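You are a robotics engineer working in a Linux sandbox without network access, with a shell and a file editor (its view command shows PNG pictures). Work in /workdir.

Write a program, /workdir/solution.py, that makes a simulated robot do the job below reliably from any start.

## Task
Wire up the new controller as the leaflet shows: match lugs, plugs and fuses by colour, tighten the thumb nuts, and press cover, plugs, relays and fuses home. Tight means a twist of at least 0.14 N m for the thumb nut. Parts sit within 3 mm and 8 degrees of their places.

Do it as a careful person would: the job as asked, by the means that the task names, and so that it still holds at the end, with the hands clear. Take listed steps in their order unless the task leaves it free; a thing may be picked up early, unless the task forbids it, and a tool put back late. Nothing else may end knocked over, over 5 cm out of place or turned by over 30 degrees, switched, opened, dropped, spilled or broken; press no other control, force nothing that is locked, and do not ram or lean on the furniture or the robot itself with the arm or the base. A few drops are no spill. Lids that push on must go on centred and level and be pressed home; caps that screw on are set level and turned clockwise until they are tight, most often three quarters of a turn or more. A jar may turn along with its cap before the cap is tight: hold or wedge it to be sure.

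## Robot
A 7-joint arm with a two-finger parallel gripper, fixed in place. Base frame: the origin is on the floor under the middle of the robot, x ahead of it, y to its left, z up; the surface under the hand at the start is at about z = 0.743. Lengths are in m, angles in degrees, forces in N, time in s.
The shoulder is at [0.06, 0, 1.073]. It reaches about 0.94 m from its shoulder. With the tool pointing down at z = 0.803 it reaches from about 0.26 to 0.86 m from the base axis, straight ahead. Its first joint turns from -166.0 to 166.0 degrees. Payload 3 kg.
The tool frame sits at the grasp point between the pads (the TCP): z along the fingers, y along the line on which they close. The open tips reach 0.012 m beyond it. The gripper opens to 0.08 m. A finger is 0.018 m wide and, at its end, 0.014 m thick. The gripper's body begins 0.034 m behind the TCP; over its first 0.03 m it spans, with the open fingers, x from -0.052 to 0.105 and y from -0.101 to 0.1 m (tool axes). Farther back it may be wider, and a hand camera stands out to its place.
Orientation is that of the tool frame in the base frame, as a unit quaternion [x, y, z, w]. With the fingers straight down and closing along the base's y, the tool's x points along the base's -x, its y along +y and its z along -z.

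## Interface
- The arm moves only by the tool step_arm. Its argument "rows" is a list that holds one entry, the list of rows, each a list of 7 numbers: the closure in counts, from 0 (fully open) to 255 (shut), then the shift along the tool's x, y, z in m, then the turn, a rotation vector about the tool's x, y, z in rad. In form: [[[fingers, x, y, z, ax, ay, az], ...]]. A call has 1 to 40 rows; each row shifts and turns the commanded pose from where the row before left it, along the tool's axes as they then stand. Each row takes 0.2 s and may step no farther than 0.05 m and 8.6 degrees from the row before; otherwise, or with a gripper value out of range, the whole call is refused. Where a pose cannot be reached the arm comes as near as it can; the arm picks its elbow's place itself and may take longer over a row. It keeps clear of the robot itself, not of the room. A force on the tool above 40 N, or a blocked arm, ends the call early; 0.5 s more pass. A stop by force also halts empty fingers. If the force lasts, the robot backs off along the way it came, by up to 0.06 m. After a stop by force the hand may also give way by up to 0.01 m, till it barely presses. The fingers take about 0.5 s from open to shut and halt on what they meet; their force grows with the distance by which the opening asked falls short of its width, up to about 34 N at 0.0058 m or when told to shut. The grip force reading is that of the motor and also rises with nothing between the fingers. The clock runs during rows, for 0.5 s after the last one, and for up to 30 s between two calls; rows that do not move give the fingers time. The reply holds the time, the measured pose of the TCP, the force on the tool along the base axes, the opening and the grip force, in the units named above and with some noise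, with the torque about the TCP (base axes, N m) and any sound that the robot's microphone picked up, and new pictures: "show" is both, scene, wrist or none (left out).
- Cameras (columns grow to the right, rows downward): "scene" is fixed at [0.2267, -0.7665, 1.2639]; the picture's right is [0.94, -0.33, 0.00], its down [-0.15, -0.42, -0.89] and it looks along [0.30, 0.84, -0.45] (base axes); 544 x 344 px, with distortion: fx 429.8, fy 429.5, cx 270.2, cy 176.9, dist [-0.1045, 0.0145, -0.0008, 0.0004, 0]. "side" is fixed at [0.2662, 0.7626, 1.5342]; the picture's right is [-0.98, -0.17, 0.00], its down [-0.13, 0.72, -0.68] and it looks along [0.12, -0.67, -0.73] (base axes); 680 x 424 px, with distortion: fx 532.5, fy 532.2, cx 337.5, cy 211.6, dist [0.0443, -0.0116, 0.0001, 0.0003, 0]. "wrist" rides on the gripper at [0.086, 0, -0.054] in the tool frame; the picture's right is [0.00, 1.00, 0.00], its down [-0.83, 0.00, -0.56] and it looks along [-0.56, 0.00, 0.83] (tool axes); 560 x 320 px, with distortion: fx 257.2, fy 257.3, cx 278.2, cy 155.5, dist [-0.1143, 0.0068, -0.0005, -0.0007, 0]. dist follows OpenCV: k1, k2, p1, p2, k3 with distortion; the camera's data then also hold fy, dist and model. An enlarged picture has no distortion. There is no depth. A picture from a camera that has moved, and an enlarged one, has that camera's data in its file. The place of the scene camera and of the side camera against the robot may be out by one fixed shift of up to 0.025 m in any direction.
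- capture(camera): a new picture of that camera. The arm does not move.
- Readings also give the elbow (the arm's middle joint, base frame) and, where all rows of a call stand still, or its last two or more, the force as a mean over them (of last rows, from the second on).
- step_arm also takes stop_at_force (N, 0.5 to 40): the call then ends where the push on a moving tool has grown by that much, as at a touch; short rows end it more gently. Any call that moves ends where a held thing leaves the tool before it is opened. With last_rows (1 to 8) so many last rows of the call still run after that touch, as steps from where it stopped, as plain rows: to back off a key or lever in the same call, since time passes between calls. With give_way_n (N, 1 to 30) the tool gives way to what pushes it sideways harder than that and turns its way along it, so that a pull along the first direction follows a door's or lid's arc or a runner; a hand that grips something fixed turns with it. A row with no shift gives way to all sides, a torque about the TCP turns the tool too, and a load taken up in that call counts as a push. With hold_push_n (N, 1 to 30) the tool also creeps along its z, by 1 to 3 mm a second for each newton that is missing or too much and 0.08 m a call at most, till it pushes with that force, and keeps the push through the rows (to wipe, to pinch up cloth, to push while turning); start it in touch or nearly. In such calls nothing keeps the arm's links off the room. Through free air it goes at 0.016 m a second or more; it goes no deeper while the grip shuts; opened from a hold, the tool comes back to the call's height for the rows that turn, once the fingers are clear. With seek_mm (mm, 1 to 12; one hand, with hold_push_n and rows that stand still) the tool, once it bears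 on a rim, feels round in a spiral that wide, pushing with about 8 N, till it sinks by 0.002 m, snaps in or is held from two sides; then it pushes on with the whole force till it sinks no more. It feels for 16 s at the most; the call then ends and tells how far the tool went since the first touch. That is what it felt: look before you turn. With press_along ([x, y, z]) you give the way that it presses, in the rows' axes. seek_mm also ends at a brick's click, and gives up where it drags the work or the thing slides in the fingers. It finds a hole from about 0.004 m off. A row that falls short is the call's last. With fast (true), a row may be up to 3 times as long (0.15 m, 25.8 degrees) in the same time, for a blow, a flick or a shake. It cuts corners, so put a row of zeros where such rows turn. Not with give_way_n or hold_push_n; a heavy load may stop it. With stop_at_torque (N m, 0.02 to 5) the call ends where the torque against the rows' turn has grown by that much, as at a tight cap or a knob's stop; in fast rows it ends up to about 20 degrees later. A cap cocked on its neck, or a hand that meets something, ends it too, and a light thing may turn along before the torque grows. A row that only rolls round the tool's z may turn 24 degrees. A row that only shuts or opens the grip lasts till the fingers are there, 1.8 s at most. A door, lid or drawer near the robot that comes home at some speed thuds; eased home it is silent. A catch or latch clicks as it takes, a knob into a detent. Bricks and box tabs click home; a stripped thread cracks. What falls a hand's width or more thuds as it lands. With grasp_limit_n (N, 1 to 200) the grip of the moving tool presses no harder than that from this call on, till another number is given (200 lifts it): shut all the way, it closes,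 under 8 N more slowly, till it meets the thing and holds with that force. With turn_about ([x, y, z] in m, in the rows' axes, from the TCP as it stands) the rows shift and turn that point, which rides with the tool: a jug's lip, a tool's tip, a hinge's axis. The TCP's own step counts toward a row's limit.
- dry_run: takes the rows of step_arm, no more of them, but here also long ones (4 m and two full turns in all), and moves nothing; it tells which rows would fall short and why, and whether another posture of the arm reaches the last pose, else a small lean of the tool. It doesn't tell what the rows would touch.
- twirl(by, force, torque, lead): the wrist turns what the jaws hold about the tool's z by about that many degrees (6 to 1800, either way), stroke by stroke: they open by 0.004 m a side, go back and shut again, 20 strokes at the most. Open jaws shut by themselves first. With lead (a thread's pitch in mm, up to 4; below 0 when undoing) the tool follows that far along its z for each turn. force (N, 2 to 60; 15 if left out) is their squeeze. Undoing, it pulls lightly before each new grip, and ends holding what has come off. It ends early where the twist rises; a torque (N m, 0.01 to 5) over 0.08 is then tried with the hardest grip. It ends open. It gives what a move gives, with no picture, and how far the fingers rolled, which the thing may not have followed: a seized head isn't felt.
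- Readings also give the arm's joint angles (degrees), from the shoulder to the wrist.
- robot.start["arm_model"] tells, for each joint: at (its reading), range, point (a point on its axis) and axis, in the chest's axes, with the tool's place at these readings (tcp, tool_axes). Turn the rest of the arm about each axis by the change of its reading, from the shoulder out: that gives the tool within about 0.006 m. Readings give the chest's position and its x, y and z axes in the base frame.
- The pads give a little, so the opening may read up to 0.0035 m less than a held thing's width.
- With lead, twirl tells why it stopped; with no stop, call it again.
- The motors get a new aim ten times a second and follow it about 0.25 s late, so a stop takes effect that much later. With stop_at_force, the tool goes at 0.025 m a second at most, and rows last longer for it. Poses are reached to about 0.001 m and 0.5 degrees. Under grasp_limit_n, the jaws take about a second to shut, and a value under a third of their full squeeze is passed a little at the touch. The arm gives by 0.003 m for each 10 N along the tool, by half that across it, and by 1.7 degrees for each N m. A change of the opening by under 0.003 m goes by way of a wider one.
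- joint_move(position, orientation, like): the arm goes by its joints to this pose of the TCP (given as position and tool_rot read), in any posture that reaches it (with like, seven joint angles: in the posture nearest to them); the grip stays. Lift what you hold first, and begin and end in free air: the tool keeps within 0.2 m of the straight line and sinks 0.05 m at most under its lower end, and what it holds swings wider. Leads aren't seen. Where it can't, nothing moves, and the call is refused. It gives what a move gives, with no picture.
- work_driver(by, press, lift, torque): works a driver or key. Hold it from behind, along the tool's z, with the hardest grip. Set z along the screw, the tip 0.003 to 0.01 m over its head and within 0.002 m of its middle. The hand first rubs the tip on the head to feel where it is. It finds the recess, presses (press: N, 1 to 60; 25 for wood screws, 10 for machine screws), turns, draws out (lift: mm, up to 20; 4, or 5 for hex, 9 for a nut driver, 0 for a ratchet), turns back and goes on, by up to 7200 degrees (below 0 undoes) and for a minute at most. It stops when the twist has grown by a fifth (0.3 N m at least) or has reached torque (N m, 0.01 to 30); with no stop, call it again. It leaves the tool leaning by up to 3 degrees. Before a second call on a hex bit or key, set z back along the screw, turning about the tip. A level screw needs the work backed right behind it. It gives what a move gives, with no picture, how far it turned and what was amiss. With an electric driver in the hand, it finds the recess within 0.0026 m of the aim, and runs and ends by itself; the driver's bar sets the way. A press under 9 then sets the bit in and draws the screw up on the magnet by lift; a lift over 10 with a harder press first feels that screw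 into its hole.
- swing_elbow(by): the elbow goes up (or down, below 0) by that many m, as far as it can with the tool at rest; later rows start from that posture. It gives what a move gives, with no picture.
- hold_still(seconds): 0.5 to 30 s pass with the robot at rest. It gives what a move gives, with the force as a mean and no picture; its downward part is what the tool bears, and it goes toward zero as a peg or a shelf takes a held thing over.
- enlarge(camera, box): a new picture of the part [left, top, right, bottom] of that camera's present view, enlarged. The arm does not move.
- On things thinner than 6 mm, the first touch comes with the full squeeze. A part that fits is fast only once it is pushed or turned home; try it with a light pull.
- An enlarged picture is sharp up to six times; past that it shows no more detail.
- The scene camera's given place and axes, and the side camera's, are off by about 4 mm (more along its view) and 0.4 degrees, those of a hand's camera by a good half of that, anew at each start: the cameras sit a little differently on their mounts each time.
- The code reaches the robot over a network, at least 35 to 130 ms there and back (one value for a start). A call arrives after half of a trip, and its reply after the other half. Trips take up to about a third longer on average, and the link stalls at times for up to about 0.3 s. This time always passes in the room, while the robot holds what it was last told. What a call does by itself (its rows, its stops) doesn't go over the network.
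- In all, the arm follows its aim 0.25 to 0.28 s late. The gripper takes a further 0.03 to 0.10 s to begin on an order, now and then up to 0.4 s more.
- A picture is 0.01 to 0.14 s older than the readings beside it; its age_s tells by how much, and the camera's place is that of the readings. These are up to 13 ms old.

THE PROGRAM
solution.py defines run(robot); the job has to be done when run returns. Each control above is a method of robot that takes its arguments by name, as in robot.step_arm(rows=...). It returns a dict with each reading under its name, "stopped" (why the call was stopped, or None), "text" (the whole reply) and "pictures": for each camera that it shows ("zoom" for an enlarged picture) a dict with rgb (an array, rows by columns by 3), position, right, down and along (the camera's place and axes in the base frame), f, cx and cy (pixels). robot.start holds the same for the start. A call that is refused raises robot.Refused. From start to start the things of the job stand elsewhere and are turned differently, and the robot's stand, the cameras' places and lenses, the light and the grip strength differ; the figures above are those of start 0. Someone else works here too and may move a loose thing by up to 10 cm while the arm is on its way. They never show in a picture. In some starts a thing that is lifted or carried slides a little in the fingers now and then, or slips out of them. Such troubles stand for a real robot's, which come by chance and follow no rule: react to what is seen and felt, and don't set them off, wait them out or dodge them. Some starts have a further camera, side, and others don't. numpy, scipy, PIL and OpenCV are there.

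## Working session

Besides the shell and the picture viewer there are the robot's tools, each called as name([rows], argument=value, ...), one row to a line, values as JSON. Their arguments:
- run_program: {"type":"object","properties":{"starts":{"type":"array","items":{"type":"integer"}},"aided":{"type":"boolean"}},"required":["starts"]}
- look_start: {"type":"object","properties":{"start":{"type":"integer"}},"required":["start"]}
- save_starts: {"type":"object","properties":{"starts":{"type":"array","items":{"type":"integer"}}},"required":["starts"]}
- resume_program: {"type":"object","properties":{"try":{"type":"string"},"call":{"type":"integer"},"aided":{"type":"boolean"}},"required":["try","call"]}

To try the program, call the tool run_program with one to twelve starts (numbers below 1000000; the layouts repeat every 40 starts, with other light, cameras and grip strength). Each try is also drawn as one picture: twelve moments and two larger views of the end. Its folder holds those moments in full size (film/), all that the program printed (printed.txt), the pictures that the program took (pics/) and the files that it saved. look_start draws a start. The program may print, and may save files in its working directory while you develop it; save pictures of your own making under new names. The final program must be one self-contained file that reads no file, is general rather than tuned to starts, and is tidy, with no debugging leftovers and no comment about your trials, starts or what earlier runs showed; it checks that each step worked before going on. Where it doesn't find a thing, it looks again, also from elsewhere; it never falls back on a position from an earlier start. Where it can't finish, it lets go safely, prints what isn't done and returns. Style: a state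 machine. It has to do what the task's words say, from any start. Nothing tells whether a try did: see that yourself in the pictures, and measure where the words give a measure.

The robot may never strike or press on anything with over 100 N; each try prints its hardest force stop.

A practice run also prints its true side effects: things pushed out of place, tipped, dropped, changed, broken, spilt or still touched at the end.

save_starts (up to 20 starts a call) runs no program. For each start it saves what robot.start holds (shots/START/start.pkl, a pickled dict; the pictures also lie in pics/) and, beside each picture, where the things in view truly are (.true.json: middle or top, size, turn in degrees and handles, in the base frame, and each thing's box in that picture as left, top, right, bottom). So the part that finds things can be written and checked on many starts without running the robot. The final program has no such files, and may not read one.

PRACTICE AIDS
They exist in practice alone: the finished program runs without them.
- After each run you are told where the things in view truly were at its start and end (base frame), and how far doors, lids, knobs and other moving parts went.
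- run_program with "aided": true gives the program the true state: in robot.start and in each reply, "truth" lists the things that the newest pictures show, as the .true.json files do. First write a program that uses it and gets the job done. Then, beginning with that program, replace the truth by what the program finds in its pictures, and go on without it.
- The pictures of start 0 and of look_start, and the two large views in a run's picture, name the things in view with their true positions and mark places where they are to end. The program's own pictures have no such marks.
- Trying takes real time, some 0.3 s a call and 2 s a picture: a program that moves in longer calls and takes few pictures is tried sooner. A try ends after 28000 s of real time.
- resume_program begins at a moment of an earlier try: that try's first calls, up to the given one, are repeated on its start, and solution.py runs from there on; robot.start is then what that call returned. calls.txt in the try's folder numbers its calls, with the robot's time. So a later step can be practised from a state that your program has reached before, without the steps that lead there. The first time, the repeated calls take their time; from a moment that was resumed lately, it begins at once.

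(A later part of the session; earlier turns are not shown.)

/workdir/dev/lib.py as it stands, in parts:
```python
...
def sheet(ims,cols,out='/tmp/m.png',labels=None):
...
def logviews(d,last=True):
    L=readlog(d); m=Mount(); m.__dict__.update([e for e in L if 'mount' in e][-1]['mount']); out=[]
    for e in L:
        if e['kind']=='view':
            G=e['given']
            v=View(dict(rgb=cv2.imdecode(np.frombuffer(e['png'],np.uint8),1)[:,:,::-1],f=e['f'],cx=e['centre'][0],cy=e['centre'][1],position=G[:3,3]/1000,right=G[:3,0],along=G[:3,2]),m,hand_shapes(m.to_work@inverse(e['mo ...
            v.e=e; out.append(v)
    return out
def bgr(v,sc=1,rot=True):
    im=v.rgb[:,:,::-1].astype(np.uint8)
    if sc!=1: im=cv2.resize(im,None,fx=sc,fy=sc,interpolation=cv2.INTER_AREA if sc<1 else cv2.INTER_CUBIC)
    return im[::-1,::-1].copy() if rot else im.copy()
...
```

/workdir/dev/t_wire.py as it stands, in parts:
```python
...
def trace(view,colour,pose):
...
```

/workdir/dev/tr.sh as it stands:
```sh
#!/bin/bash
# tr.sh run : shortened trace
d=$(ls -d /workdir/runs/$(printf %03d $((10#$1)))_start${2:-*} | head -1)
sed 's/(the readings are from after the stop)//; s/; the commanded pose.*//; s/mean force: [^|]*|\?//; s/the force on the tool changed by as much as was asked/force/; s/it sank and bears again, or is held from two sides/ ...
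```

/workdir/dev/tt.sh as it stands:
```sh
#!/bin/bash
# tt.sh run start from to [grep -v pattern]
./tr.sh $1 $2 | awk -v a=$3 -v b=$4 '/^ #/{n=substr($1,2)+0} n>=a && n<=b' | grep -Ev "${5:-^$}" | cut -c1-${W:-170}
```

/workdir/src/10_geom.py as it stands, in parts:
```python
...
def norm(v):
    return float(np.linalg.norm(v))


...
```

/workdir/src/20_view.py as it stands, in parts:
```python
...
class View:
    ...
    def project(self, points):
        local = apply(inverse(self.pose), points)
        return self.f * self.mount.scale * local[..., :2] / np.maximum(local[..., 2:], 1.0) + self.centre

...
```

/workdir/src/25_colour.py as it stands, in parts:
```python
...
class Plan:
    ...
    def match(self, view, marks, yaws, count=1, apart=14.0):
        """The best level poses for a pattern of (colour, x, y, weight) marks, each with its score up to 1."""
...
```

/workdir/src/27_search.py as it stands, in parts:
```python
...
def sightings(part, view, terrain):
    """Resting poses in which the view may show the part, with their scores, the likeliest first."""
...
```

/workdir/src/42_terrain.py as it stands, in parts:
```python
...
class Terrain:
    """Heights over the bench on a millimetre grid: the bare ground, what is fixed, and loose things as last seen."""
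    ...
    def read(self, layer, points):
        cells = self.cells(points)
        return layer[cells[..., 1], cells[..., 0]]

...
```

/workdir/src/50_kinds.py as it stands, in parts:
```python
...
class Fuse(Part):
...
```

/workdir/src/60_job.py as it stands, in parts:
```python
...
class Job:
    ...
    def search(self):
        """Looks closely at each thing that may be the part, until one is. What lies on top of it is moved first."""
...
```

```bash
cd /workdir/dev; ls ../runs/052_start280; for s in 275 279 280 281 287 298 310; do echo "--- $s"; awk '/== check cover/{f=1} /== (review|search)/{f=0} f' ../runs/052_start$s/trace.txt | grep -E 'fit' | head -2| cut -c1-150; done; W=250 ./tt.sh 052 280 844 858; W=250 ./tt.sh 052 281 707 724; cat tracer.py | head -120
```

```text
calls.txt
film
film.png
log.pkl
pics
printed.txt
solution.py
trace.txt
--- 275
   fit look_at_seat q0.97 at[ 0.3 -0.  46. ] moved[ 0.3 -0.  -0.1  0.1  1.9 -0.1]
--- 279
   fit look_at_seat q0.99 at[ 0.3  0.5 45.5] moved[ 0.3 -0.   0.4 -0.2  1.5 -0. ]
--- 280
   fit look_at_seat q1.00 at[ 0.  -0.1 47.4] moved[ 0.  -0.1  0.8  0.4  1.2 -0.1]
--- 281
   fit look_at_seat q1.00 at[ 0.   0.4 45.5] moved[ 0.  -0.1  0.4 -0.2  0.7 -0.1]
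--- 287
   fit look_at_seat q0.99 at[ 0.3 -0.5 45.8] moved[0.3 0.  0.7 0.  1.7 0.1]
--- 298
   fit look_at_seat q0.97 at[ 0.4 -0.5 45.7] moved[0.4 0.  0.6 0.1 2.2 0.1]
--- 310
   fit look_at_seat q1.00 at[ 0.3 -0.5 45.6] moved[0.3 0.  0.5 0.2 1.6 0.1]
 #844 t1600 travel<carry p[0.4 10.4 63.2] y90 l0 d[0.4 1.5 -1.2] F[0.2 0.7 -0.3] w43.4/32 
 #845 view 120 pose_in_hand<carry at [0. 1. 52.]
 fit pose_in_hand q0.99 at[0.5 -0.3 63.9] x[0. 1. -0.] z[-0.01 0. 1. ]
== put_in cover (after call 845, cpu 88)
 #846 t1601 settle<install p[-0.2 10.9 55.8] y90 l0 d[-0. 2. -1.2] F[-0.2 -0.1 -1.3] w43.4/31 
 #847 t1602 settle<install p[-0.4 7.9 57.1] y90 l0 d[-0.2 -1.1 0.2] F[-0.5 -0.4 -0.9] w43.4/31 
 #848 t1603 settle<install p[-0.3 7.9 57.1] y90 l0 d[-0.2 -1. 0.2] F[0. -0.4 -0.6] w43.4/31 
 #849 t1621 press<seek p[0.3 6.1 45. ] y91 l1 d[0. 0. 0.] F[-0.3 0.3 8. ] w43.4/31 went: [-0.0001, -0.0024, -0.0015]
 #850 t1622 is_held_back<install p[0.3 6.1 45. ] y91 l1 d[-0. 0. -1.5] F[-0.5 9.6 5.1] w43.4/32 
 #851 t1624 is_held_back<install p[0.3 6.1 45.1] y91 l1 d[-0. 0. -2.5] F[-0.1 13.2 -1.7] w43.4/31 
 #852 t1625 is_held_back<install p[0.3 6.1 45.2] y91 l1 d[-0. 0. -2.8] F[0.1 13.4 -1.6] w43.4/31 
 #853 t1626 is_held_back<install p[0.3 6.1 45.3] y91 l1 d[-0. 0. -3.1] F[-0.1 13.3 -1.2] w43.4/31 
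 #854 t1628 is_held_back<install p[0.3 6.2 46.2] y91 l1 d[-0. 0.1 -2.6] F[2.5 14.5 -4.6] w43.4/32 
 #855 t1629 let_go<install p[0.3 6.3 46.2] y91 l1 d[-0. 0.1 0. ] F[-0. 0.1 -0. ] w49.6/0 
 #856 t1631 let_go<install p[-0.3 3.5 75.7] y92 l1 d[-0.6 -2.7 -0.5] F[-0.2 -0.5 0. ] w49.6/0 
== check cover (after call 856, cpu 89)
 #857 t1634 travel<look_at_seat p[27.6 -2.1 111.4] y1 l5 d[0.1 -2.1 -1.1] F[-0.4 1.2 0.7] w49.6/0 
 #858 view 121 look_at_seat<looks_home at [0. 0. 34.]
 fit look_at_seat q1.00 at[0. -0.1 47.4] moved[0. -0.1 0.8 0.4 1.2 -0.1]
== search white plug (after call 858, cpu 89)
 #707 view 78 pose_in_hand<carry at [-2. -0. 53.]
 fit pose_in_hand q1.00 at[-1.8 2. 64.6] x[-0. 1. -0.] z[0. 0. 1.]
== put_in cover (after call 707, cpu 50)
 #708 t1327 settle<install p[-0.4 0. 56.3] y90 l0 d[-0.5 -0.3 -0.9] F[0.5 -0.2 -1.8] w43.6/22 
 #709 t1328 settle<install p[0.5 0.4 57.3] y90 l0 d[0.4 0.1 0.2] F[-0.1 0.2 0. ] w43.6/22 
 #710 t1331 press<seek p[0.2 0.6 45. ] y90 l0 d[0. 0. 0.] F[-1.3 0.8 5.7] w43.6/22 went: [-0.0003, 0.0001, -0.001] | stop 8: sank
 #711 t1332 is_held_back<install p[0.4 0.5 46.8] y90 l0 d[0.2 -0.1 0.6] F[-0.1 -0. -0. ] w43.6/22 
 #712 t1334 press<install p[0.2 0.7 43.4] y90 l0 d[0. 0. 0.] F[-4. -1. 15.8] w43.6/22 stop 5: the force on the tool passed its limit at 40 N 
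 #713 t1335 is_held_back<install p[0.3 0.7 46.5] y90 l0 d[0.1 -0. 0.5] F[-0. 0.4 -0.7] w43.6/22 
 #714 t1336 settle<install p[-0.4 -0.8 57. ] y90 l0 d[-0.5 -1.1 -0.1] F[-0.2 0.8 -0.4] w43.6/21 
 #715 t1337 settle<install p[0.5 -0.2 56.7] y90 l0 d[0.4 -0.4 -0.4] F[-0.2 0.1 -0.9] w43.6/22 
 #716 t1341 press<seek p[0.3 0.6 36.7] y90 l0 d[0. 0. 0.] F[-0.9 0.3 13.1] w43.6/22 went: [0.0, 0.0002, -0.0124] | stop 8: sank
 #717 t1343 is_held_back<install p[0.2 0.7 36.2] y90 l0 d[-0.1 0.1 -2.7] F[0.6 1.1 -7.9] w43.6/22 heard: snap
 #718 t1344 let_go<install p[0.3 0.7 36.2] y90 l0 d[0.1 -0. 0. ] F[-0.4 0.3 -0.1] w49.7/0 
 #719 t1345 let_go<install p[0.1 -0.3 68. ] y90 l0 d[-0.1 -1. 1.8] F[0.3 -0.2 -0.2] w49.7/0 
== check cover (after call 719, cpu 50)
 #720 t1349 travel<look_at_seat p[28. -0.2 115.2] y-0 l5 d[0.6 -0.1 2.6] F[-0.2 -0.7 -0.4] w49.7/0 
 #721 view 79 look_at_seat<looks_home at [0. 0. 34.]
 fit look_at_seat q1.00 at[0. 0.4 45.5] moved[0. -0.1 0.4 -0.2 0.7 -0.1]
== search white plug (after call 721, cpu 50)
 #722 t1352 travel<look_around p[216.5 -205.4 239.4] y-0 l26 d[1.6 -5.4 0.5] F[-0.3 0. 0.2] w49.7/0 
 #723 t1353 travel<look_around p[214.8 -198.7 239.6] y0 l26 d[-0. 1.3 0.7] F[0. 0.1 -1. ] w49.7/0 
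 #724 view 80 look_around<search at [160. -200. 5.]
import pickle,time,sys as _sys
np.set_printoptions(suppress=True,precision=2,linewidth=170)
LOG=open('log.pkl','wb'); NCALL=[0]; T0=time.time(); NV=[0]
_OUT=_sys.stdout; _sys.stdout=open('trace.txt','w',buffering=1)
TIME_LIMIT=2400; SKIP_AFTER=10
class Counted:
    def __init__(s,r): s._r=r; s.start=r.start; s.Refused=r.Refused
    def __getattr__(s,n):
        f=getattr(s._r,n)
        def g(**kw):
            NCALL[0]+=1; s.kw={k:v for k,v in kw.items() if k!='rows'}; s.name=n
            return f(**kw)
        return g
_init=Arm.__init__
def _i(self,robot):
    r=Counted(robot)
    if RESUME: r.start={**RESUME['start'],**{k:v for k,v in robot.start.items() if k not in ('pictures','arm_model')}}; NCALL[0]=RESUME['n']; r.start['pictures']['wrist']['rgb']=np.zeros(RESUME['shape'],np.uint8)
    _init(self,r)
    st={k:v for k,v in r.start.items() if k!='pictures'}; st['pictures']={'wrist':{k:v for k,v in r.start['pictures']['wrist'].items() if k!='rgb'}}
    pickle.dump(dict(kind='start',n=0,start=st,shape=r.start['pictures']['wrist']['rgb'].shape),LOG)
RESUME=None
Arm.__init__=_i
def _where():
    f=_sys._getframe(2); o=[]
    while f and len(o)<2:
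        if f.f_code.co_name not in ('follow','move','stay','run','<module>','_run_code','_run_module_as_main','_l','g','<genexpr>'): o.append(f.f_code.co_name)
        f=f.f_back
    return '<'.join(o)
_take=Arm.take_reply
STD=('clock','position','tool_rot','wrist_force','torque','width','finger_force','joint angles','elbow','chest ','joints allow','stops so far')
def _t(self,reply,aim=None):
    r=_take(self,reply,aim); lean,yaw=self.attitude(self.pose)
    ex=[l for l in reply['text'].split('\n') if not l.startswith(STD)]
    print(f"  #{NCALL[0]} t{reply['clock']:.0f} {_where()} p{np.round(self.pose[:3,3],1)} y{yaw:.0f} l{norm(lean):.0f} d{np.round((self.pose-self.aim)[:3,3],1)} F{np.round(self.force,1)} w{self.width:.1f}/{reply['finger_force']:.0f}",' | '.join(ex))
    pickle.dump(dict(kind='move',n=NCALL[0],reply={k:v for k,v in reply.items() if k!='pictures'},pose=self.pose,aim=self.aim,kw=self.robot.kw,opening=self.opening,mount=dict(self.mount.__dict__)),LOG); LOG.flush()
    return r
Arm.take_reply=_t
_look=Arm.look
def _l(self,point,field,exact=True):
    v=_look(self,point,field,exact)
    print(f'  #{NCALL[0]} view {NV[0]} {_where()} at {np.round(point)}'); v.number=NV[0]; NV[0]+=1
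    pickle.dump(dict(kind='view',n=NCALL[0],number=v.number,where=_where(),point=np.array(point),pose=self.pose,width=self.width,given=v.given,f=v.f,centre=v.centre,mount=dict(self.mount.__dict__),png=cv2.imencode('.jpg',v.rgb[:,:,::-1].astype(np.uint8),[cv2.IMWRITE_JPEG_QUALITY,98,cv2.IMWRITE_JPEG_SAMPLING_FACTOR,cv2.IMWRITE_JPEG_SAMPLING_FACTOR_444])[1].tobytes()),LOG); LOG.flush()
    return v
Arm.look=_l
_fit=fit
def fit(shape,guess,views,*a,**k):
    p,q=_fit(shape,guess,views,*a,**k); who=_sys._getframe(1).f_code.co_name
    if who=='<genexpr>': who=_sys._getframe(2).f_code.co_name
    if shape is not BOARD and who not in ('best_fit','any_pose_in','pose_near_stud','fitted'): print(f'   fit {who} q{q:.2f} at{np.round(p[:3,3],1)} moved{np.round(np.r_[(p-guess)[:3,3],untwist(p@inverse(guess))[3:]],1)}')
    return p,q
def _pq(who,p,q): print(f'   fit {who} q{q:.2f} at{np.round(p[:3,3],1)} x{np.round(p[:3,0],2)} z{np.round(p[:3,2],2)}')
_bf=best_fit
def best_fit(fits):
    p,q=_bf(fits); _pq(_sys._getframe(1).f_code.co_name,p,q); return p,q
_ap=Part.any_pose_in
def _a(self,views,rough):
    p,q=_ap(self,views,rough); _pq('any_pose_in',p,q); return p,q
Part.any_pose_in=_a
_br=Planner.best_route
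def _b(self,pose,aside):
    r=_br(self,pose,aside); arm=self.arm
    if not r: print('   route none'); return r
    g=r.grip; h=r.goal.pose@inverse(g.held); f=lambda h:f"y{arm.attitude(h)[1]:.0f} l{lean_of(h)*(1 if h[2,0]>=0 else -1):.0f} m{arm.margin(h):.0f}"
    print(f"   route cost {r.cost:.1f} w{g.width:.0f}/{g.opening:.0f} {f(g.hand)} -> {'seat' if r.goal.is_seat else np.round(r.goal.pose[:3,3])} {f(h)} coil {self.part.coil and round(self.part.coil)}")
    return r
Planner.best_route=_b
PARTKEYS=('done','was_put_in','last_seen','lost_at','coil','tried_hands','setbacks','times_moved','times_in_the_way','is_fast','misses','is_kinked','times_on_side')
def _wrapstate(n):
    f=getattr(Job,n)
    def g(self):
        if n not in ('next_part','carry','review'): print(f'== {n} {self.part.name if self.part else ""} (after call {NCALL[0]}, cpu {time.process_time():.0f})')
        pickle.dump(dict(kind='state',n=NCALL[0],state=n,done=[p.name for p in self.parts if p.done],parts={p.name:{k:v for k,v in p.__dict__.items() if k in PARTKEYS} for p in self.parts},
            part=self.part and self.part.name,held=self.held,partpose=self.pose,goal=self.goal and tuple(self.goal),grip=self.grip and tuple(self.grip),offsets=self.arm.camera_offsets[-12:],
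            aside=self.aside,coil=self.part and self.part.coil,wide=self.wide and self.wide.number,views=[v.number for v in self.views]),LOG)
        if self.arm.reply['clock']>TIME_LIMIT and n=='next_part': print('OUT OF TIME'); return self.finish
        if n=='next_part':
            for p in [p for p in self.parts if not p.done and (p.setbacks>SKIP_AFTER or getattr(p,'unseen',0)>1)]:
                print('SKIPPED',p.name); gone=[p]+[q for q in self.parts if getattr(q,'lug',None) is p]
                self.parts=[q for q in self.parts if q not in gone]; self.pressed_in=[q for q in self.pressed_in if q not in gone]
                for q in self.parts: q.relies_on=[r for r in q.relies_on if r not in gone]
        try: return f(self)
        except Setback as e:
            if 'nowhere' in str(e): self.part.unseen=getattr(self.part,'unseen',0)+1
            raise
    g.__name__=n; setattr(Job,n,g)
for n in ('next_part','review','search','plan','approach','pick_up','carry','put_in','set_down','check','recover','final_check','finish','drag','put_back','mend','undo'):
    if hasattr(Job,n): _wrapstate(n)
_ji0=Job.__init__
def _j0(self,robot):
    _ji0(self,robot)
    if RESUME:
        self.arm.mount.__dict__.update(RESUME['mount']); self.arm.camera_offsets=RESUME['offsets']; self.arm.opening=RESUME['opening']
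        self.arm.base_aim=inverse(self.arm.mount.to_work)@RESUME['aim']
        for p in self.parts: p.__dict__.update(RESUME['parts'].get(p.name,{}))
        self.find_board=self.next_part
        if RESUME['state'] in ('carry','put_in','check','set_down','search'):
            self.turn_to([p for p in self.parts if p.name==RESUME['part']][0],RESUME['aside']); self.held=RESUME['held']; self.pose=RESUME['partpose']; self.find_board=getattr(self,RESUME['state'])
            if RESUME['grip']: self.grip=Grip(*RESUME['grip']); self.goal=Goal(*RESUME['goal'])
Job.__init__=_j0
_run=run
def run(robot):
    try: _run(robot)
    except Exception:
        import traceback; traceback.print_exc(file=_sys.stdout); raise
```

```bash
cd /workdir/dev; cat seq.py; python seq.py 052 'look_at_seat|pose_in_hand' 1.0 2 280:640:660 280:840:860; cat ../runs/052_start280/printed.txt | head; grep -n -E 'thumb nut|fit turned' ../runs/052_start280/trace.txt | grep -v '==' | cut -c1-170
```

```text
"""seq.py run pattern scale cols start:from:to ... : views whose origin matches"""
from lib import *
import re
ims=[];lab=[]
for a in sys.argv[5:]:
    s,n0,n1=map(int,a.split(':')[:3]); mx=int((a.split(':')+[99])[3])
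    for v in [v for v in logviews(f'/workdir/runs/{int(sys.argv[1]):03d}_start{s}') if n0<=v.e['n']<=n1 and re.match(sys.argv[2],v.e['where'])][:mx]:
        ims.append(bgr(v,float(sys.argv[3]))); lab.append(f"{s} #{v.e['n']} {v.e['where'].split('<')[0]}")
sheet(ims,int(sys.argv[4]),labels=lab)
287:   fit turned q0.86 at[ 26.5 -85.9  18.1] moved[-0.4  0.4 -0.1  0.   0.1  0.7]
305:thumb nut on the blue stud: the arm fell short of its goal
334:thumb nut on the blue stud: the arm fell short of its goal
361:thumb nut on the blue stud: the arm fell short of its goal
388:thumb nut on the blue stud: the arm fell short of its goal
480:   fit turned q0.91 at[ 25.7 -35.3  18.5] moved[-0.5  0.2  0.3  0.  -0.5 -0.1]
499:   fit turned q0.94 at[ 26.7 -41.7  18.1] moved[-0.3 -0.2 -0.1  0.3  0.1  0. ]
591:   fit turned q0.81 at[25.4  7.  18.1] moved[-0.6  0.  -0.1  0.4  0.2 -0. ]
610:   fit turned q0.68 at[26.4  0.7 18.1] moved[-0.5 -0.3 -0.1  0.   0.2 -0.4]
702:   fit turned q0.69 at[25.6 48.4 18.4] moved[-0.6 -0.1  0.2  0.7 -0.1  1. ]
721:   fit turned q0.88 at[26.7 42.5 17.9] moved[-0.3  0.5 -0.3 -0.3  0.4  0.5]
808:   fit turned q0.89 at[27.6 84.  18. ] moved[ 0.6 -0.  -0.2  0.4  0.3  1. ]
```

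View /tmp/m.png

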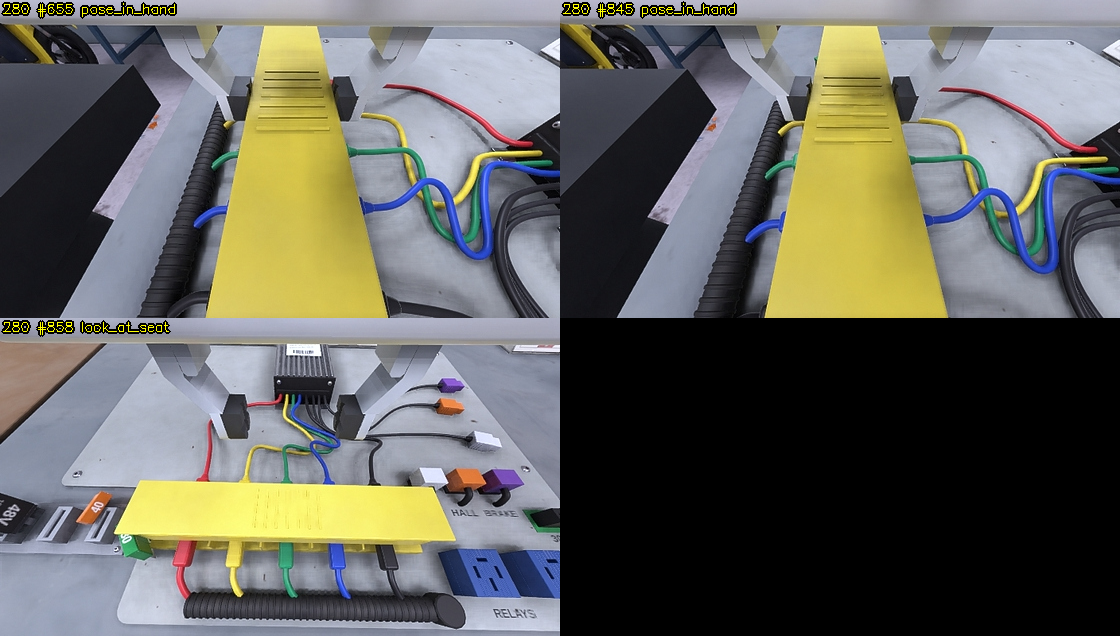

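```bash
cd /workdir/dev; cat lib.py | head -60; cat > t_spot.py <<'E'
"""t_spot.py run start x y z field [from to]: crops of every view that sees a spot"""
from lib import *
run,s=map(int,sys.argv[1:3]); P=np.array(list(map(float,sys.argv[3:6]))); field=float(sys.argv[6]); n0,n1=(int(sys.argv[7]),int(sys.argv[8])) if len(sys.argv)>8 else (0,99999)
ims=[];lab=[]
for v in logviews(f'/workdir/runs/{run:03d}_start{s}'):
    if not n0<=v.e['n']<=n1: continue
    uv=v.project([P[None]])[0][0]; h,w=v.rgb.shape[:2]
    if not(10<uv[0]<w-10 and 10<uv[1]<h-10): continue
    r=v.f*field/2/np.linalg.norm(v.eye-P); k=100/r
    M=np.array([[k,0,100-k*uv[0]],[0,k,100-k*uv[1]]])
    ims.append(cv2.warpAffine(bgr(v,1.0),M,(200,200),flags=cv2.INTER_CUBIC)); lab.append(f"#{v.e['n']}")
idx=np.unique(np.linspace(0,len(ims)-1,min(len(ims),24)).astype(int))
sheet([ims[i] for i in idx],6,labels=[lab[i] for i in idx])
E
python t_spot.py 52 280 -20 122 12 110
```

```text
import glob,json,sys,os
for f in sorted(glob.glob('/workdir/src/*.py')):
    exec(compile(open(f).read(),f,'exec'))
def load(f,mount,screens=()):
    j=json.load(open(f[:-3]+'json')); j['rgb']=cv2.imread(f)[:,:,::-1]
    v=View(j,mount,screens); v.name=f; return v
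def draw(view,items,sc=2,rot=True,screens=()):
    im=cv2.resize(np.clip(view.rgb[:,:,::-1],0,255).astype(np.uint8),None,fx=sc,fy=sc,interpolation=cv2.INTER_CUBIC)
    for k,(shape,pose) in enumerate(items):
        i=shape.visible(view,pose,screens)
        for p in view.project(apply(pose,shape.points[i])):
            q=(p+0.5)*sc-0.5
            cv2.circle(im,(int(q[0]*16),int(q[1]*16)),14,[(0,255,0),(255,255,0),(255,0,255)][k%3],-1,cv2.LINE_AA,4)
    return im[::-1,::-1].copy() if rot else im
def sheet(ims,cols,out='/tmp/m.png',labels=None):
    h=max(i.shape[0] for i in ims);w=max(i.shape[1] for i in ims)
    M=np.zeros(((len(ims)+cols-1)//cols*h,cols*w,3),np.uint8)
    for k,i in enumerate(ims):
        if i.ndim==2: i=cv2.cvtColor(i,cv2.COLOR_GRAY2BGR)
        i=np.ascontiguousarray(i)
        if labels:
            cv2.putText(i,str(labels[k]),(2,13),0,0.45,(0,0,0),3);cv2.putText(i,str(labels[k]),(2,13),0,0.45,(0,255,255),1)
        M[k//cols*h:k//cols*h+i.shape[0],k%cols*w:k%cols*w+i.shape[1]]=i
    cv2.imwrite(out,M)
import pickle
np.set_printoptions(suppress=True,precision=2,linewidth=170)
def rundir(n): return sorted(glob.glob(f'/workdir/runs/{int(n):03d}_*'))[0]
def readlog(d):
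    if not isinstance(d,str) or d.isdigit(): d=rundir(d)
    L=[]
    with open(d+'/log.pkl','rb') as f:
        while True:
            try: L.append(pickle.load(f))
            except Exception: break
    return L
def logviews(d,last=True):
    L=readlog(d); m=Mount(); m.__dict__.update([e for e in L if 'mount' in e][-1]['mount']); out=[]
    for e in L:
        if e['kind']=='view':
            G=e['given']
            v=View(dict(rgb=cv2.imdecode(np.frombuffer(e['png'],np.uint8),1)[:,:,::-1],f=e['f'],cx=e['centre'][0],cy=e['centre'][1],position=G[:3,3]/1000,right=G[:3,0],along=G[:3,2]),m,hand_shapes(m.to_work@inverse(e['mount']['to_work'])@e['pose'],e['width']))
            v.e=e; out.append(v)
    return out
def bgr(v,sc=1,rot=True):
    im=v.rgb[:,:,::-1].astype(np.uint8)
    if sc!=1: im=cv2.resize(im,None,fx=sc,fy=sc,interpolation=cv2.INTER_AREA if sc<1 else cv2.INTER_CUBIC)
    return im[::-1,::-1].copy() if rot else im.copy()
def crop(v,items,point,mm=(70,45),width=480,screens=()):
    sc=width/(mm[0]*v.pixels_per_mm(point)); im=draw(v,items,sc,rot=False,screens=screens)
    return cv2.getRectSubPix(im,(width,int(width*mm[1]/mm[0])),tuple(map(float,v.project(np.array(point,float))*sc)))[::-1,::-1].copy()
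```

View /tmp/m.png

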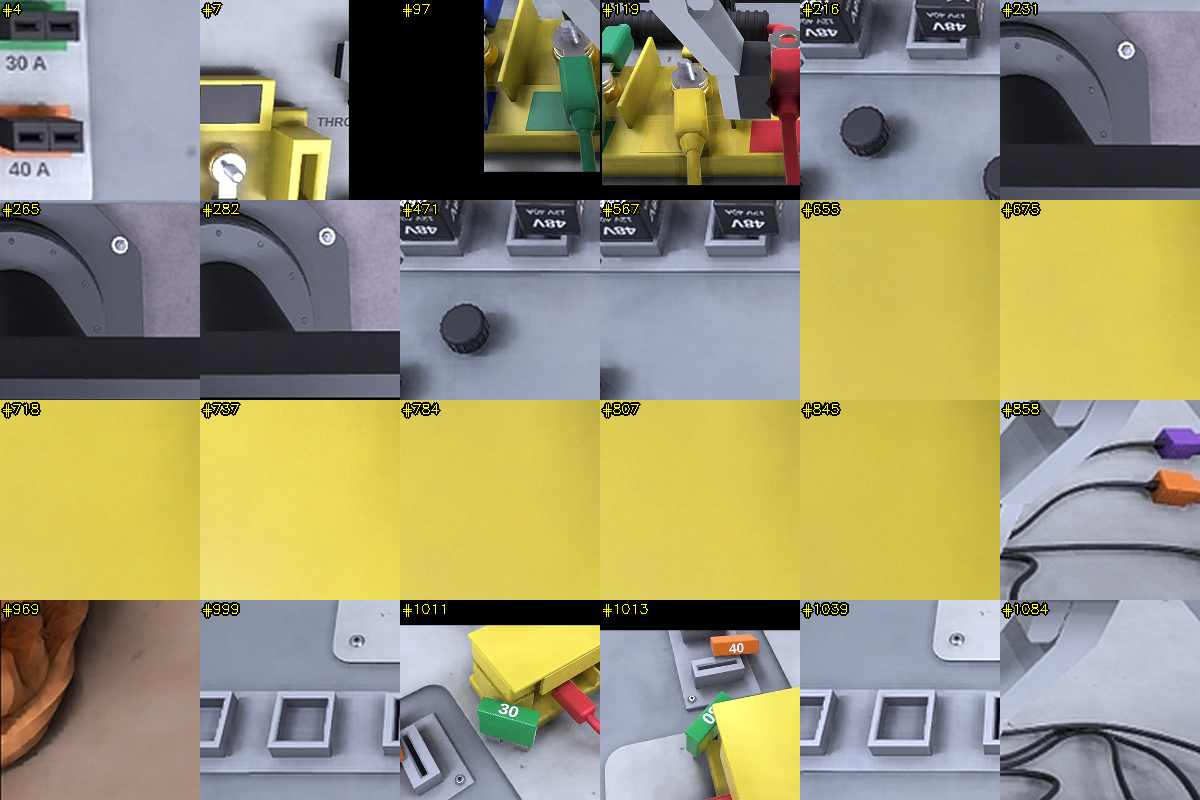

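```bash
cd /workdir/dev; sed -i 's/bgr(v,1.0)/bgr(v,1.0,False)/' t_spot.py; python t_spot.py 52 280 -20 125 15 110; W=170 ./tt.sh 052 280 1005 1035 'settle|grasp|view' | head -50
```

```text
 fit any_pose_in q0.35 at[71.3 0.7 8.4] x[-0.95 -0.23 -0.2 ] z[-0.28 0.43 0.86]
 fit any_pose_in q0.00 at[71.3 0.7 8.4] x[-0.95 -0.23 -0.2 ] z[-0.28 0.43 0.86]
 fit identify q0.00 at[63. -0. 14.] x[-0.94 -0.35 0. ] z[-0.25 0.66 0.71]
 #1008 t1918 travel<look_around p[-5.9 181.2 248.4] y70 l10 d[-1.8 2.3 3.5] F[0.1 -0.9 0. ] w36.7/0 
 fit any_pose_in q0.84 at[-21.7 123.7 23.6] x[0.78 0.63 0.01] z[0.05 -0.08 1. ]
 fit any_pose_in q0.84 at[-21.7 123.7 23.6] x[0.78 0.63 0.01] z[0.05 -0.08 1. ]
== plan green fuse (after call 1013, cpu 122)
 route cost 2.1 w29/38 y-51 l5 m33 -> seat y-0 l-0 m39 coil None
== approach green fuse (after call 1013, cpu 122)
 #1014 t1932 travel<unwind p[134.6 172. 194.4] y26 l0 d[0.5 1.3 -1.2] F[0.1 0.5 -0.5] w36.7/0 
 #1015 t1934 unwind<approach p[133.5 170.5 225.7] y26 l0 d[0. 0. 0.] F[0.3 0.1 0.3] w36.7/0 
 #1016 t1938 travel<approach p[-21. 124.3 76.8] y-51 l5 d[0.5 0.9 -0.7] F[-0.3 0.2 1. ] w37.6/0 
 fit approach q0.76 at[-21.4 123.6 23.1] moved[0.3 -0.1 -0.4 -0.2 0. -0.4]
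 fit approach q0.81 at[-21.6 123.8 23.5] moved[-0.2 0.2 0.3 -0. -0.1 0.1]
== pick_up green fuse (after call 1017, cpu 123)
 #1021 t1944 touch<reach_down p[-20.3 122.1 27.2] y-51 l6 d[1.1 -1.4 -0.2] F[0.2 -0.1 -0.2] w37.6/0 
 #1025 t1948 pick_up p[-19.4 123.5 57.6] y-51 l6 d[2.1 -0. 0.2] F[-0.1 0.2 0.5] w28.9/31 
 #1026 t1951 travel<carry p[109.8 121.6 85. ] y-51 l6 d[-0.2 -1.9 0.1] F[-0.3 -0. -0.4] w28.9/31 
 #1027 t1955 travel<carry p[110.7 -131.1 84.6] y-51 l6 d[0.8 -1.1 -0.4] F[0.1 0.2 0.4] w28.9/31 
 #1028 t1958 travel<carry p[14.5 -272.8 54.5] y0 l1 d[2.8 -2.8 -0.9] F[-0.6 -1.2 0.3] w28.9/31 
 fit pose_in_hand q0.97 at[14.7 -272.9 49.1] x[0.01 1. 0. ] z[0.05 -0. 1. ]
== put_in green fuse (after call 1029, cpu 124)
 #1032 t1964 press<seek p[11.1 -270.2 33.4] y1 l1 d[0. 0. 0.] F[-0.9 0.6 9. ] w28.9/31 went: [0.0007, 0.0, -0.0083] | heard: snap | stop 8: sank
 #1033 t1966 is_held_back<install p[11.1 -270.2 33.4] y1 l1 d[0. 0. -1.7] F[0.8 -0.6 -5.3] w28.9/31 
 #1034 t1967 let_go<install p[11.2 -270.3 33.5] y1 l1 d[0.1 -0.1 0.1] F[-0.3 0.3 -0.3] w35.0/0 
 #1035 t1968 let_go<install p[9.1 -271.9 63.9] y1 l1 d[-2. -1.7 0.5] F[0.3 -0.1 -0.2] w35.0/0 
== check green fuse (after call 1035, cpu 124)
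```

View /tmp/m.png

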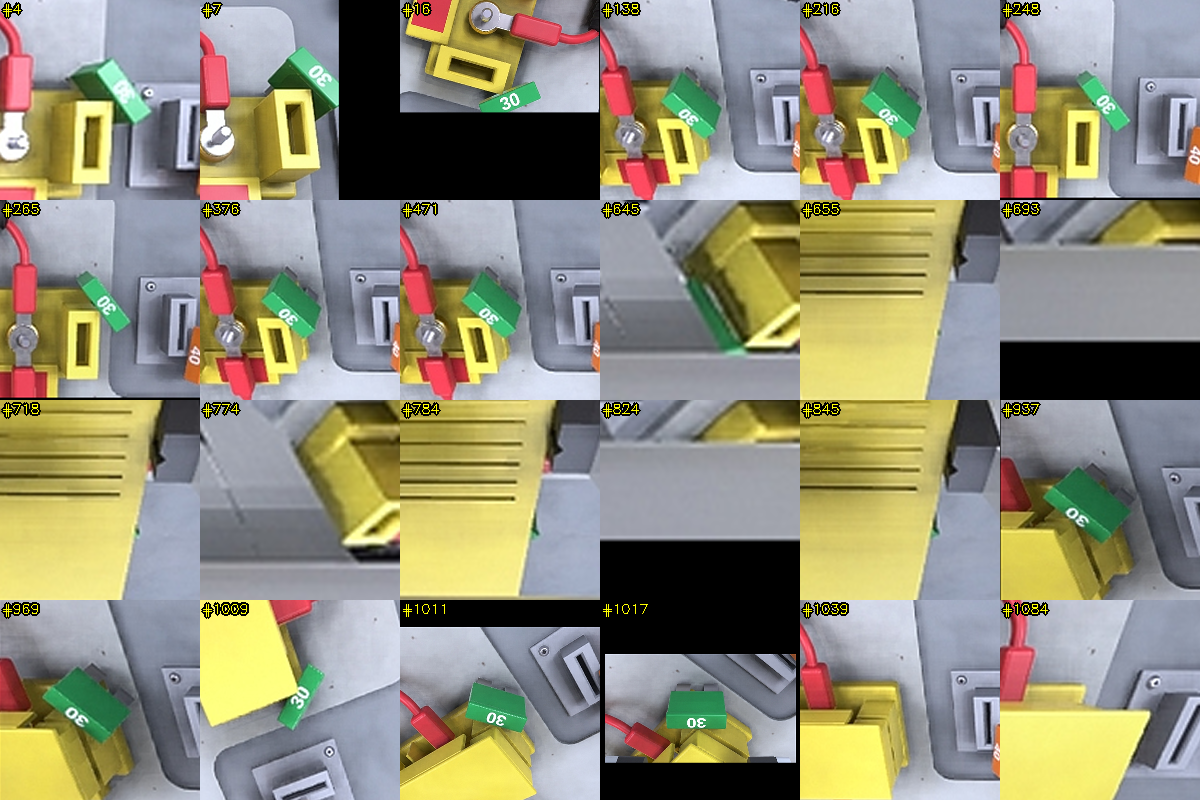

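```bash
cd /workdir/dev; cat > t_held.py <<'E'
import re,glob,numpy as np,collections
rows=[]
for f in sorted(glob.glob('/workdir/runs/0[345]*_start*/trace.txt')):
    if int(f.split('/')[3][:3]) not in (36,38,41,43,52): continue
    L=open(f).read().split('\n'); part=None; snap=False; pops=0
    for i,l in enumerate(L):
        m=re.match(r'== put_in (.*) \(after',l)
        if m: part=m[1]; snap=False
        if 'heard' in l and 'snap' in l: snap=True
        if 'is_held_back' in l and 'pop' in l: print('POP',f,l[:150])
        if 'is_held_back' in l and 'let_go' in L[i+1]:
            F=np.array(re.search(r'F\[([^\]]*)\]',l)[1].split(),float); k=0 if 'plug' in part else 2
            side=np.linalg.norm(np.delete(F,k)); rows.append((part.split()[-1] if 'relay' not in part else 'relay',snap,F[k],side,f.split('/')[3],l.split()[0]))
for kind in ('cover','plug','relay','fuse'):
    R=[r for r in rows if r[0]==kind]; s=np.array([r[3] for r in R]); p=np.array([r[2] for r in R])
    print(kind,len(R),'snap',sum(r[1] for r in R),'side pct',np.percentile(s,[50,90,99,100]).round(1),'pull',np.percentile(p,[0,10,50,90]).round(1))
for r in rows:
    if r[3]>5: print(r)
E
python t_held.py; cat ../src/16_parts.py; cat ../src/42_terrain.py; grep -n "def sightings" -A45 ../src/27_search.py
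```

```text
POP /workdir/runs/038_start201/trace.txt   #716 t1273 is_held_back<install p[ 0.4  0.6 46. ] y90 l0 d[0. 0. 0.] F[-2.8 -0.6  1.3] w43.9/22 heard: pop | stopped in row 2: the force on the tool
cover 55 snap 54 side pct [ 0.7  2.6  8.7 14.7] pull [-7.9 -6.2 -3.4 -2.7]
plug 167 snap 167 side pct [1.4 2.1 3.1 4.4] pull [-6.7 -5.1 -3.1 -2.6]
relay 110 snap 109 side pct [0.8 1.8 3.6 4.3] pull [-11.3  -6.6  -3.2  -2.7]
fuse 106 snap 106 side pct [0.7 2.5 2.8 3. ] pull [-7.2 -6.  -3.4 -2.8]
('cover', False, np.float64(-4.6), np.float64(14.713938969562161), '052_start280', '#854')
# --------------------------------------------------------------------------- the shapes of the loose parts

def strain_relief(x):
    return Solid(apply(shift(x, 0, 0) @ turn(Y, -90), np.vstack([circle(3.6, 0, 8), circle(2.5, 6, 8)])), traced=False)


# Lug: origin in the middle of the sleeve, x towards the ring.
RING = np.array([27.0, 0.0, 0.0])
SLEEVE = box(25.8, 11.3, 10.8, bevel=1.9)
SHANK = Shape([SLEEVE, box((13, 21), 7.8, 2), strain_relief(-13)], spacing=0.9)
EYELET = Shape([cylinder(7.6, (-0.3, 1.0))], [circle(3.45, 1.0)], spacing=0.9)
LUG = Shape([*SHANK.solids, cylinder(7.6, (-0.3, 1.0), at=RING)], [circle(3.45, 1.0) + RING], spacing=0.9)

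# Plug: origin in the middle of the body, x towards the nose.
PLUG = Shape([box(22, 20, 12.6, bevel=1.0), box((9, 21), 15.3, 8.3, bevel=1.0), strain_relief(-11)], spacing=0.9)

# Thumb nut: origin in the middle of its foot.
NUT = Shape([Solid(np.vstack([circle(9.4, 6.2), circle(10.3, 7.1), circle(10.3, 19.1), circle(9.4, 20)])),
             cylinder(7.0, (0, 6.7))], spacing=0.9)

# Cover: origin in the middle of its top, x along it.
COVER = Shape([box(242, 44, (-2.5, 0), bevel=0.8), box(202, 42, (-17, -2.5), traced=False)]
              + [box(16, 36, (-17, -2.5), at=(x, 0, 0), traced=False) for x in (-113, 113)]
              + [box(5, 22, (-24, -17), at=(x, 0, 0), traced=False) for x in (-113, 113)], spacing=2.5)

# Relay: origin in the middle of the case, pins down, x towards the pin that stands crosswise.
RELAY = Shape([box(30.4, 28.2, (-11.6, 14.6), bevel=0.5), box(30.2, 28.0, (-14.2, -11.6)),
               box(0.8, 6.3, (-24.8, -14), at=(8.6, 0, 0))]
              + [box(6.3, 0.8, (-24.8, -14), at=p) for p in ((-8.6, 0, 0), (0, 8.6, 0), (0, -8.6, 0))])
RELAY_FACES = [Face(14.6 * Z, X, (28, 28), [(7.5, 12.2, 10, 0.5), (1.2, 5, 10, 0.25), (-5.3, -1.2, 9, 0.2), (-12.4, -6.9, 7, 0.55)]),
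               Face(-14.2 * Z, X, (28, 28))] + [Face(middle, Z, (28, 28), [(6, 10.2, 9.5, 0.2), (-6.4, 0.9, 8.6, 0.45)])
                                                for middle in (15.2 * X, -15.2 * X, 14.1 * Y, -14.1 * Y)]

# Fuse: origin in the middle of the body, blades down, x along its width.
FUSE = Shape([box(28.8, 7.9, (-11, 9.3), bevel=0.8), box(29.4, 8.7, (9.3, 11), bevel=0.5)]
             + [box(8, 0.8, (-23, -11), at=(x, 0, 0)) for x in (-8, 8)], spacing=0.9)
FUSE_FACES = [Face(11 * Z, Y, (28, 8), [(-3, 3, 4.7, 0.55)]), Face(-11 * Z, Y, (28, 8))]
# --------------------------------------------------------------------------- what stands on the bench

def disc(diameter):
    return cv2.getStructuringElement(cv2.MORPH_ELLIPSE, (diameter, diameter))


class Terrain:
    """Heights over the bench on a millimetre grid: the bare ground, what is fixed, and loose things as last seen."""

    CORNER = np.array([-260, -520])
    SIZE = np.array([780, 1200])

    def __init__(self):
        self.ground = np.full(self.SIZE[::-1], TABLE, np.float32)
        self.stamp(self.ground, PLATE)
        self.loose = self.ground.copy()
        self.seen = np.zeros(self.ground.shape, bool)
        self.x, self.y = np.meshgrid(*[c + np.arange(n, dtype=np.float32) for c, n in zip(self.CORNER, self.SIZE)])
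        self.fixed = self.built_on = self.open = None
        self.furnish([], None)

    def cells(self, points):
        return np.clip(np.rint(np.asarray(points)[..., :2] - self.CORNER), 0, self.SIZE - 1).astype(np.int32)

    def read(self, layer, points):
        cells = self.cells(points)
        return layer[cells[..., 1], cells[..., 0]]

    def stamp(self, layer, shape, pose=np.eye(4)):
        for solid in shape.solids:
            corners = apply(pose, solid.corners)
            inside = cv2.fillConvexPoly(np.zeros(layer.shape, np.uint8), cv2.convexHull(self.cells(corners)), 1) > 0
            layer[inside] = np.maximum(layer[inside], corners[:, 2].max())

    def furnish(self, installed, lost_at):
        """Notes what is fixed. Loose parts are expected on top of that only around a point where one was lost."""
        self.fixed, taken = self.ground.copy(), self.ground.copy()
        for part in installed:
            self.stamp(taken, part.shape, part.seat)
        self.stamp(self.fixed, BOARD)
        self.stamp(self.fixed, LEAFLET)
        self.fixed = np.maximum(self.fixed, taken)
        self.built_on = self.fixed > self.ground
        self.stamp(self.fixed, TRAY)
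        self.open = ~self.built_on & (self.x > BENCH_FRONT - 8) & (self.x < BENCH_BACK)
        if lost_at is not None:
            self.open |= (np.hypot(self.x - lost_at[0], self.y - lost_at[1]) < 70) & (taken == self.ground)

    def is_open(self, points):
        """Whether a loose part can lie there."""
        return self.read(self.open, points)

    def floor(self, point):
        return self.read(self.fixed if self.read(self.built_on, point) else self.ground, point)

    def in_sight(self, point, eye):
        """Whether nothing fixed stands between the eye and the near side of a thing at the point."""
        line = np.linspace(point + 12 * unit((eye - point) * (1, 1, 0)), eye, 80)
        return (self.read(self.fixed, line) < np.maximum(line[:, 2], 15)).all()

    def heights_in(self, view, shape, pose):
        """The heights of the loose things in one view, told by their width; infinite where it shows nothing."""
        def pixels(above):
            return view.project(np.dstack([self.x, self.y, self.fixed + above]))

        others = np.ones(view.rgb.shape[:2], np.uint8)
        for solid in shape.solids if shape else []:
            cv2.fillConvexPoly(others, view.outline(apply(pose, solid.corners)), 0)
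        for solid in BOARD.solids:
            if view.shows(solid.corners, -200).all():
                cv2.fillConvexPoly(others, view.outline(solid.corners), 0)
        others = cv2.erode(others, disc(2 * int(1 + 1.5 * view.f / view.eye[2]) + 1))
        black = body_map(view, "black", lettered=True) * others
        coloured = np.max([colour_map(view, colour) for colour in HUES], axis=0) * others
        bench, seam = self.x > BENCH_FRONT, np.abs(self.y - BENCH_SEAM) < 9
        height = np.zeros(self.ground.shape, np.float32)
        for tall, black_width, coloured_width in ((4.6, 3, 3), (11, 8, 7), (21, 15, 27), (30, 25, 60)):
            low, high = pixels(0.3 * tall), pixels(0.85 * tall)
            for image, width, where in ((black, black_width, bench & (~seam | (tall > 20))), (coloured, coloured_width, True)):
                mask = (np.minimum(view.sample(low, image), view.sample(high, image)) > 0.58) & where
                height[cv2.morphologyEx(mask.astype(np.uint8), cv2.MORPH_OPEN, disc(width)) > 0] = tall
        height[(height > 10) & (self.fixed > 10)] = 29
        height[self.built_on] = 0
        flat = pixels(0)
        shown = ((flat >= 0) & (flat < np.minimum(view.size, view.centre + (9 * view.f, 0.22 * view.f)))).all(axis=2)
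        return np.where(shown, height, np.inf)

    def survey(self, views, shape=None, pose=None):
        """Notes the loose things that the views show, all but the given one."""
        height = np.min([self.heights_in(view, shape, pose) for view in views], axis=0)
        shown = np.isfinite(height)
        self.loose[shown] = np.where(height > 0, self.fixed + height, self.ground)[shown]
        self.seen |= shown

    def relief(self, margin):
        """All heights, each spread sideways by the margin."""
        return cv2.dilate(np.maximum(self.fixed, self.loose), disc(2 * margin + 1))

    def intrusion(self, relief, hands, openings):
        """How far each of the hand's poses would have to rise to be clear of the relief."""
        points = HAND_POINTS @ hands[:, :3, :3].transpose(0, 2, 1) + hands[:, None, :3, 3]
        points += HAND_SIDES[:, None] * (np.reshape(openings, (-1, 1)) / 2 * hands[:, :3, 1])[:, None]
        return (self.read(relief, points) - points[..., 2]).max(axis=1)

    def room(self, passable):
        """For each place, the distance to the bench's edge or to the nearest thing higher than `passable`."""
        free = (self.relief(0) < self.ground + passable) & (self.x > BENCH_FRONT)
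        return cv2.distanceTransform(free.astype(np.uint8), cv2.DIST_L2, 5)

    def free_spots(self, near, count, least_room, passable):
        """Places on level ground close to a point, with nothing higher than `passable` around them."""
        brush = disc(2 * least_room - 15)
        usable = (cv2.dilate(self.ground, brush) == cv2.erode(self.ground, brush)) & (cv2.erode(self.seen.astype(np.uint8), brush) > 0)
        usable &= (self.x > BENCH_FRONT + 45) & (self.x < 300) & (self.y > -290) & (self.y < BENCH_SEAM - 40)
        room = self.room(passable)
        merit = 1000 + np.minimum(room, 2 * least_room) - 0.4 * np.hypot(self.x - near[0], self.y - near[1])
        merit = np.where(usable & (room > least_room), merit, 0).astype(np.float32)
        spots = []
        while len(spots) < count and merit.max() > 0:
            row, column = np.unravel_index(merit.argmax(), merit.shape)
            spots.append(np.array([self.x[row, column], self.y[row, column], self.ground[row, column]], float))
            cv2.circle(merit, (int(column), int(row)), 50, 0.0, -1)
        return spots
104:def sightings(part, view, terrain):
105-    """Resting poses in which the view may show the part, with their scores, the likeliest first."""
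106-    middle, size = part.blob.corners.mean(axis=0), np.ptp(part.blob.corners, axis=0).max()
107-    spots = patches(part, view)
108-    found = []
109-    for spot in spots[terrain.is_open(spots) & part.can_be_at(spots)][:20]:
110-        heights = [terrain.floor(spot) + apply(rest, middle)[2] for rest in part.rests]
111-        poses = np.array([shift(view.at_height(view.project(spot), z) - apply(rest, middle)) @ rest
112-                          for rest, z in zip(part.rests, heights)])
113-        step = part.thickness / 5
114-        pose, score = climb(part, [view], scattered(poses, int(12 * size), (size / 6, size / 6, 0, 0, 0, 180)),
115-                            (step, step, 0, 0, 0, 125 * step / size), part.thickness / 3, 4)[0]
116-        found.append((pose, min(score, 0.1 + colour_share(part, view, pose))))
117-    found += [(nest, 0.65 * colour_share(part, view, nest)) for nest in part.nests if view.shows(nest[:3, 3])]
118-    kept = []
119-    for pose, score in sorted(found, key=lambda f: -f[1]):
120-        if terrain.is_open(apply(pose, middle)) and all(norm((pose - other)[:2, 3]) > 10 for other, _ in kept):
121-            kept.append((pose, score))
122-    return kept
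123-
124-
125-def faces_view(face, pose, view):
126-    place = pose @ face.place
127-    return unit(view.eye - place[:3, 3]) @ place[:3, 2] > 0.25
128-
129-
130-def lettering_score(faces, pose, views):
131-    """From 0 to 1, how well the white on the faces lies where it should at this pose."""
132-    wanted, seen = [[0.0]], [[200.0]]
133-    for view, face in itertools.product(views, faces):
134-        if faces_view(face, pose, view):
135-            white = view.sample(view.project(apply(pose, face.points))).min(axis=2)
136-            white = np.maximum(white - np.percentile(white, 40), 0)
137-            seen.append(cv2.GaussianBlur(white, (0, 0), 2.5).ravel())
138-            wanted.append(cv2.GaussianBlur(face.white, (0, 0), 2.5).ravel())
139-    return float(unit(np.concatenate(wanted)) @ unit(np.concatenate(seen)))
140-
141-
142-def follow_wire(view, colour, pose):
143-    """Points along the wire that leaves a lug, and the turn of the lug that would uncoil the wire and point it at the studs."""
144-    image = cv2.GaussianBlur(colour_map(view, colour), (0, 0), 1.0)
145-    cv2.fillConvexPoly(image, view.outline(apply(pose, SLEEVE.corners)), 0.3)
146-    bends = np.array([-40, -24, -12, -4, 4, 12, 24, 40])
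147-    paths, turns, scores = apply(pose, [[(-17, 0, 0)]]), np.zeros(1), np.zeros(1)
148-    outward, best = heading(-pose[:3, 0]), (0.0, paths[0], 0.0)
149-    while len(paths[0]) < 80 and norm((paths[0, -1] - OUTLET)[:2]) > 50:
```

```bash
cd /workdir/dev; cat > t_intr.py <<'E'
from lib import *
V=logviews('/workdir/runs/052_start280')
T=Terrain(); f=Fuse('green')
for v in V:
    if v.e['n'] in (138,216,376,471,937,969,1003,1009):
        print(v.e['n'],v.e['where'],np.round(v.e['point']),[(np.round(p[:3,3]),round(float(s),2)) for p,s in sightings(f,v,T)[:3]])
E
python t_intr.py; for d in ../runs/*_start{0,40,80,200}; do [ -f $d/trace.txt ] && echo $d $(grep -A12 '== search green fuse' $d/trace.txt | grep any_pose | tail -1 | cut -c1-70) $(grep -c 'cover: ' $d/trace.txt); done; sed -n 1,83p ../src/15_model.py | grep -n -i -E 'block|tower|BOARD|TRAY' 
```

```text
138 look_around<search [-30. 200.   5.] [(array([107., -29.,  14.]), 0.55), (array([85., -1., 14.]), 0.47), (array([ -5., 170.,  25.]), 0.0)]
216 look_around<search [-30. 200.   5.] [(array([-52., -19.,  14.]), 0.68), (array([109., -26.,  14.]), 0.56), (array([86., -1., 14.]), 0.5)]
376 look_around<search [-30. 200.   5.] [(array([109., -20.,  14.]), 0.56), (array([ 81., -13.,  14.]), 0.49), (array([85., -3., 14.]), 0.49)]
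471 look_around<search [-30. 200.   5.] [(array([ 87., -13.,  14.]), 0.57), (array([118., -23.,  14.]), 0.5), (array([ -5., 170.,  25.]), 0.0)]
937 look_around<search [  0. 290.   5.] [(array([ -5., 170.,  25.]), 0.0), (array([ -5., 212.,  25.]), 0.0)]
969 look_around<search [  0. 290.   5.] [(array([ -5., 170.,  25.]), 0.0), (array([ -5., 212.,  25.]), 0.0)]
1003 views_from_around<identify [115. -31.  14.] [(array([73.,  2., 14.]), 0.42), (array([43., 15., 14.]), 0.35), (array([113., -49.,  14.]), 0.35)]
1009 look_around<search [  0. 190.   5.] [(array([ -5., 170.,  25.]), 0.0), (array([ -5., 212.,  25.]), 0.0)]
../runs/010_start0 0
../runs/013_start0 0
../runs/014_start0 0
../runs/015_start0 0
../runs/020_start0 0
../runs/021_start40 0
../runs/022_start80 fit any_pose_in q0.82 at[148.3 303.8 11.6] x[-0.01 0.01 1. ] z[ 5
../runs/038_start200 fit any_pose_in q0.00 at[-29.6 -0.7 17.5] x[-0.08 0.06 -1. ] z[ 12
../runs/039_start200 0
1:# --------------------------------------------------------------------------- the board and the hand
18:BOARD = Shape(
38:TRAY = Shape([box((-30, 20), (150, 344), (TABLE, -1), traced=False)]
42:# Coloured spots by which the board is first made out: colour, x, y, weight.
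```

```bash
cd /workdir/dev; python - <<'E'
import cv2,numpy as np
a=cv2.imread('/workdir/shots/0/pics/000_wrist.png'); print(a.shape)
cv2.imwrite('/tmp/m.png',cv2.resize(a,None,fx=1.6,fy=1.6,interpolation=cv2.INTER_CUBIC))
E
```

```text
(320, 560, 3)
```

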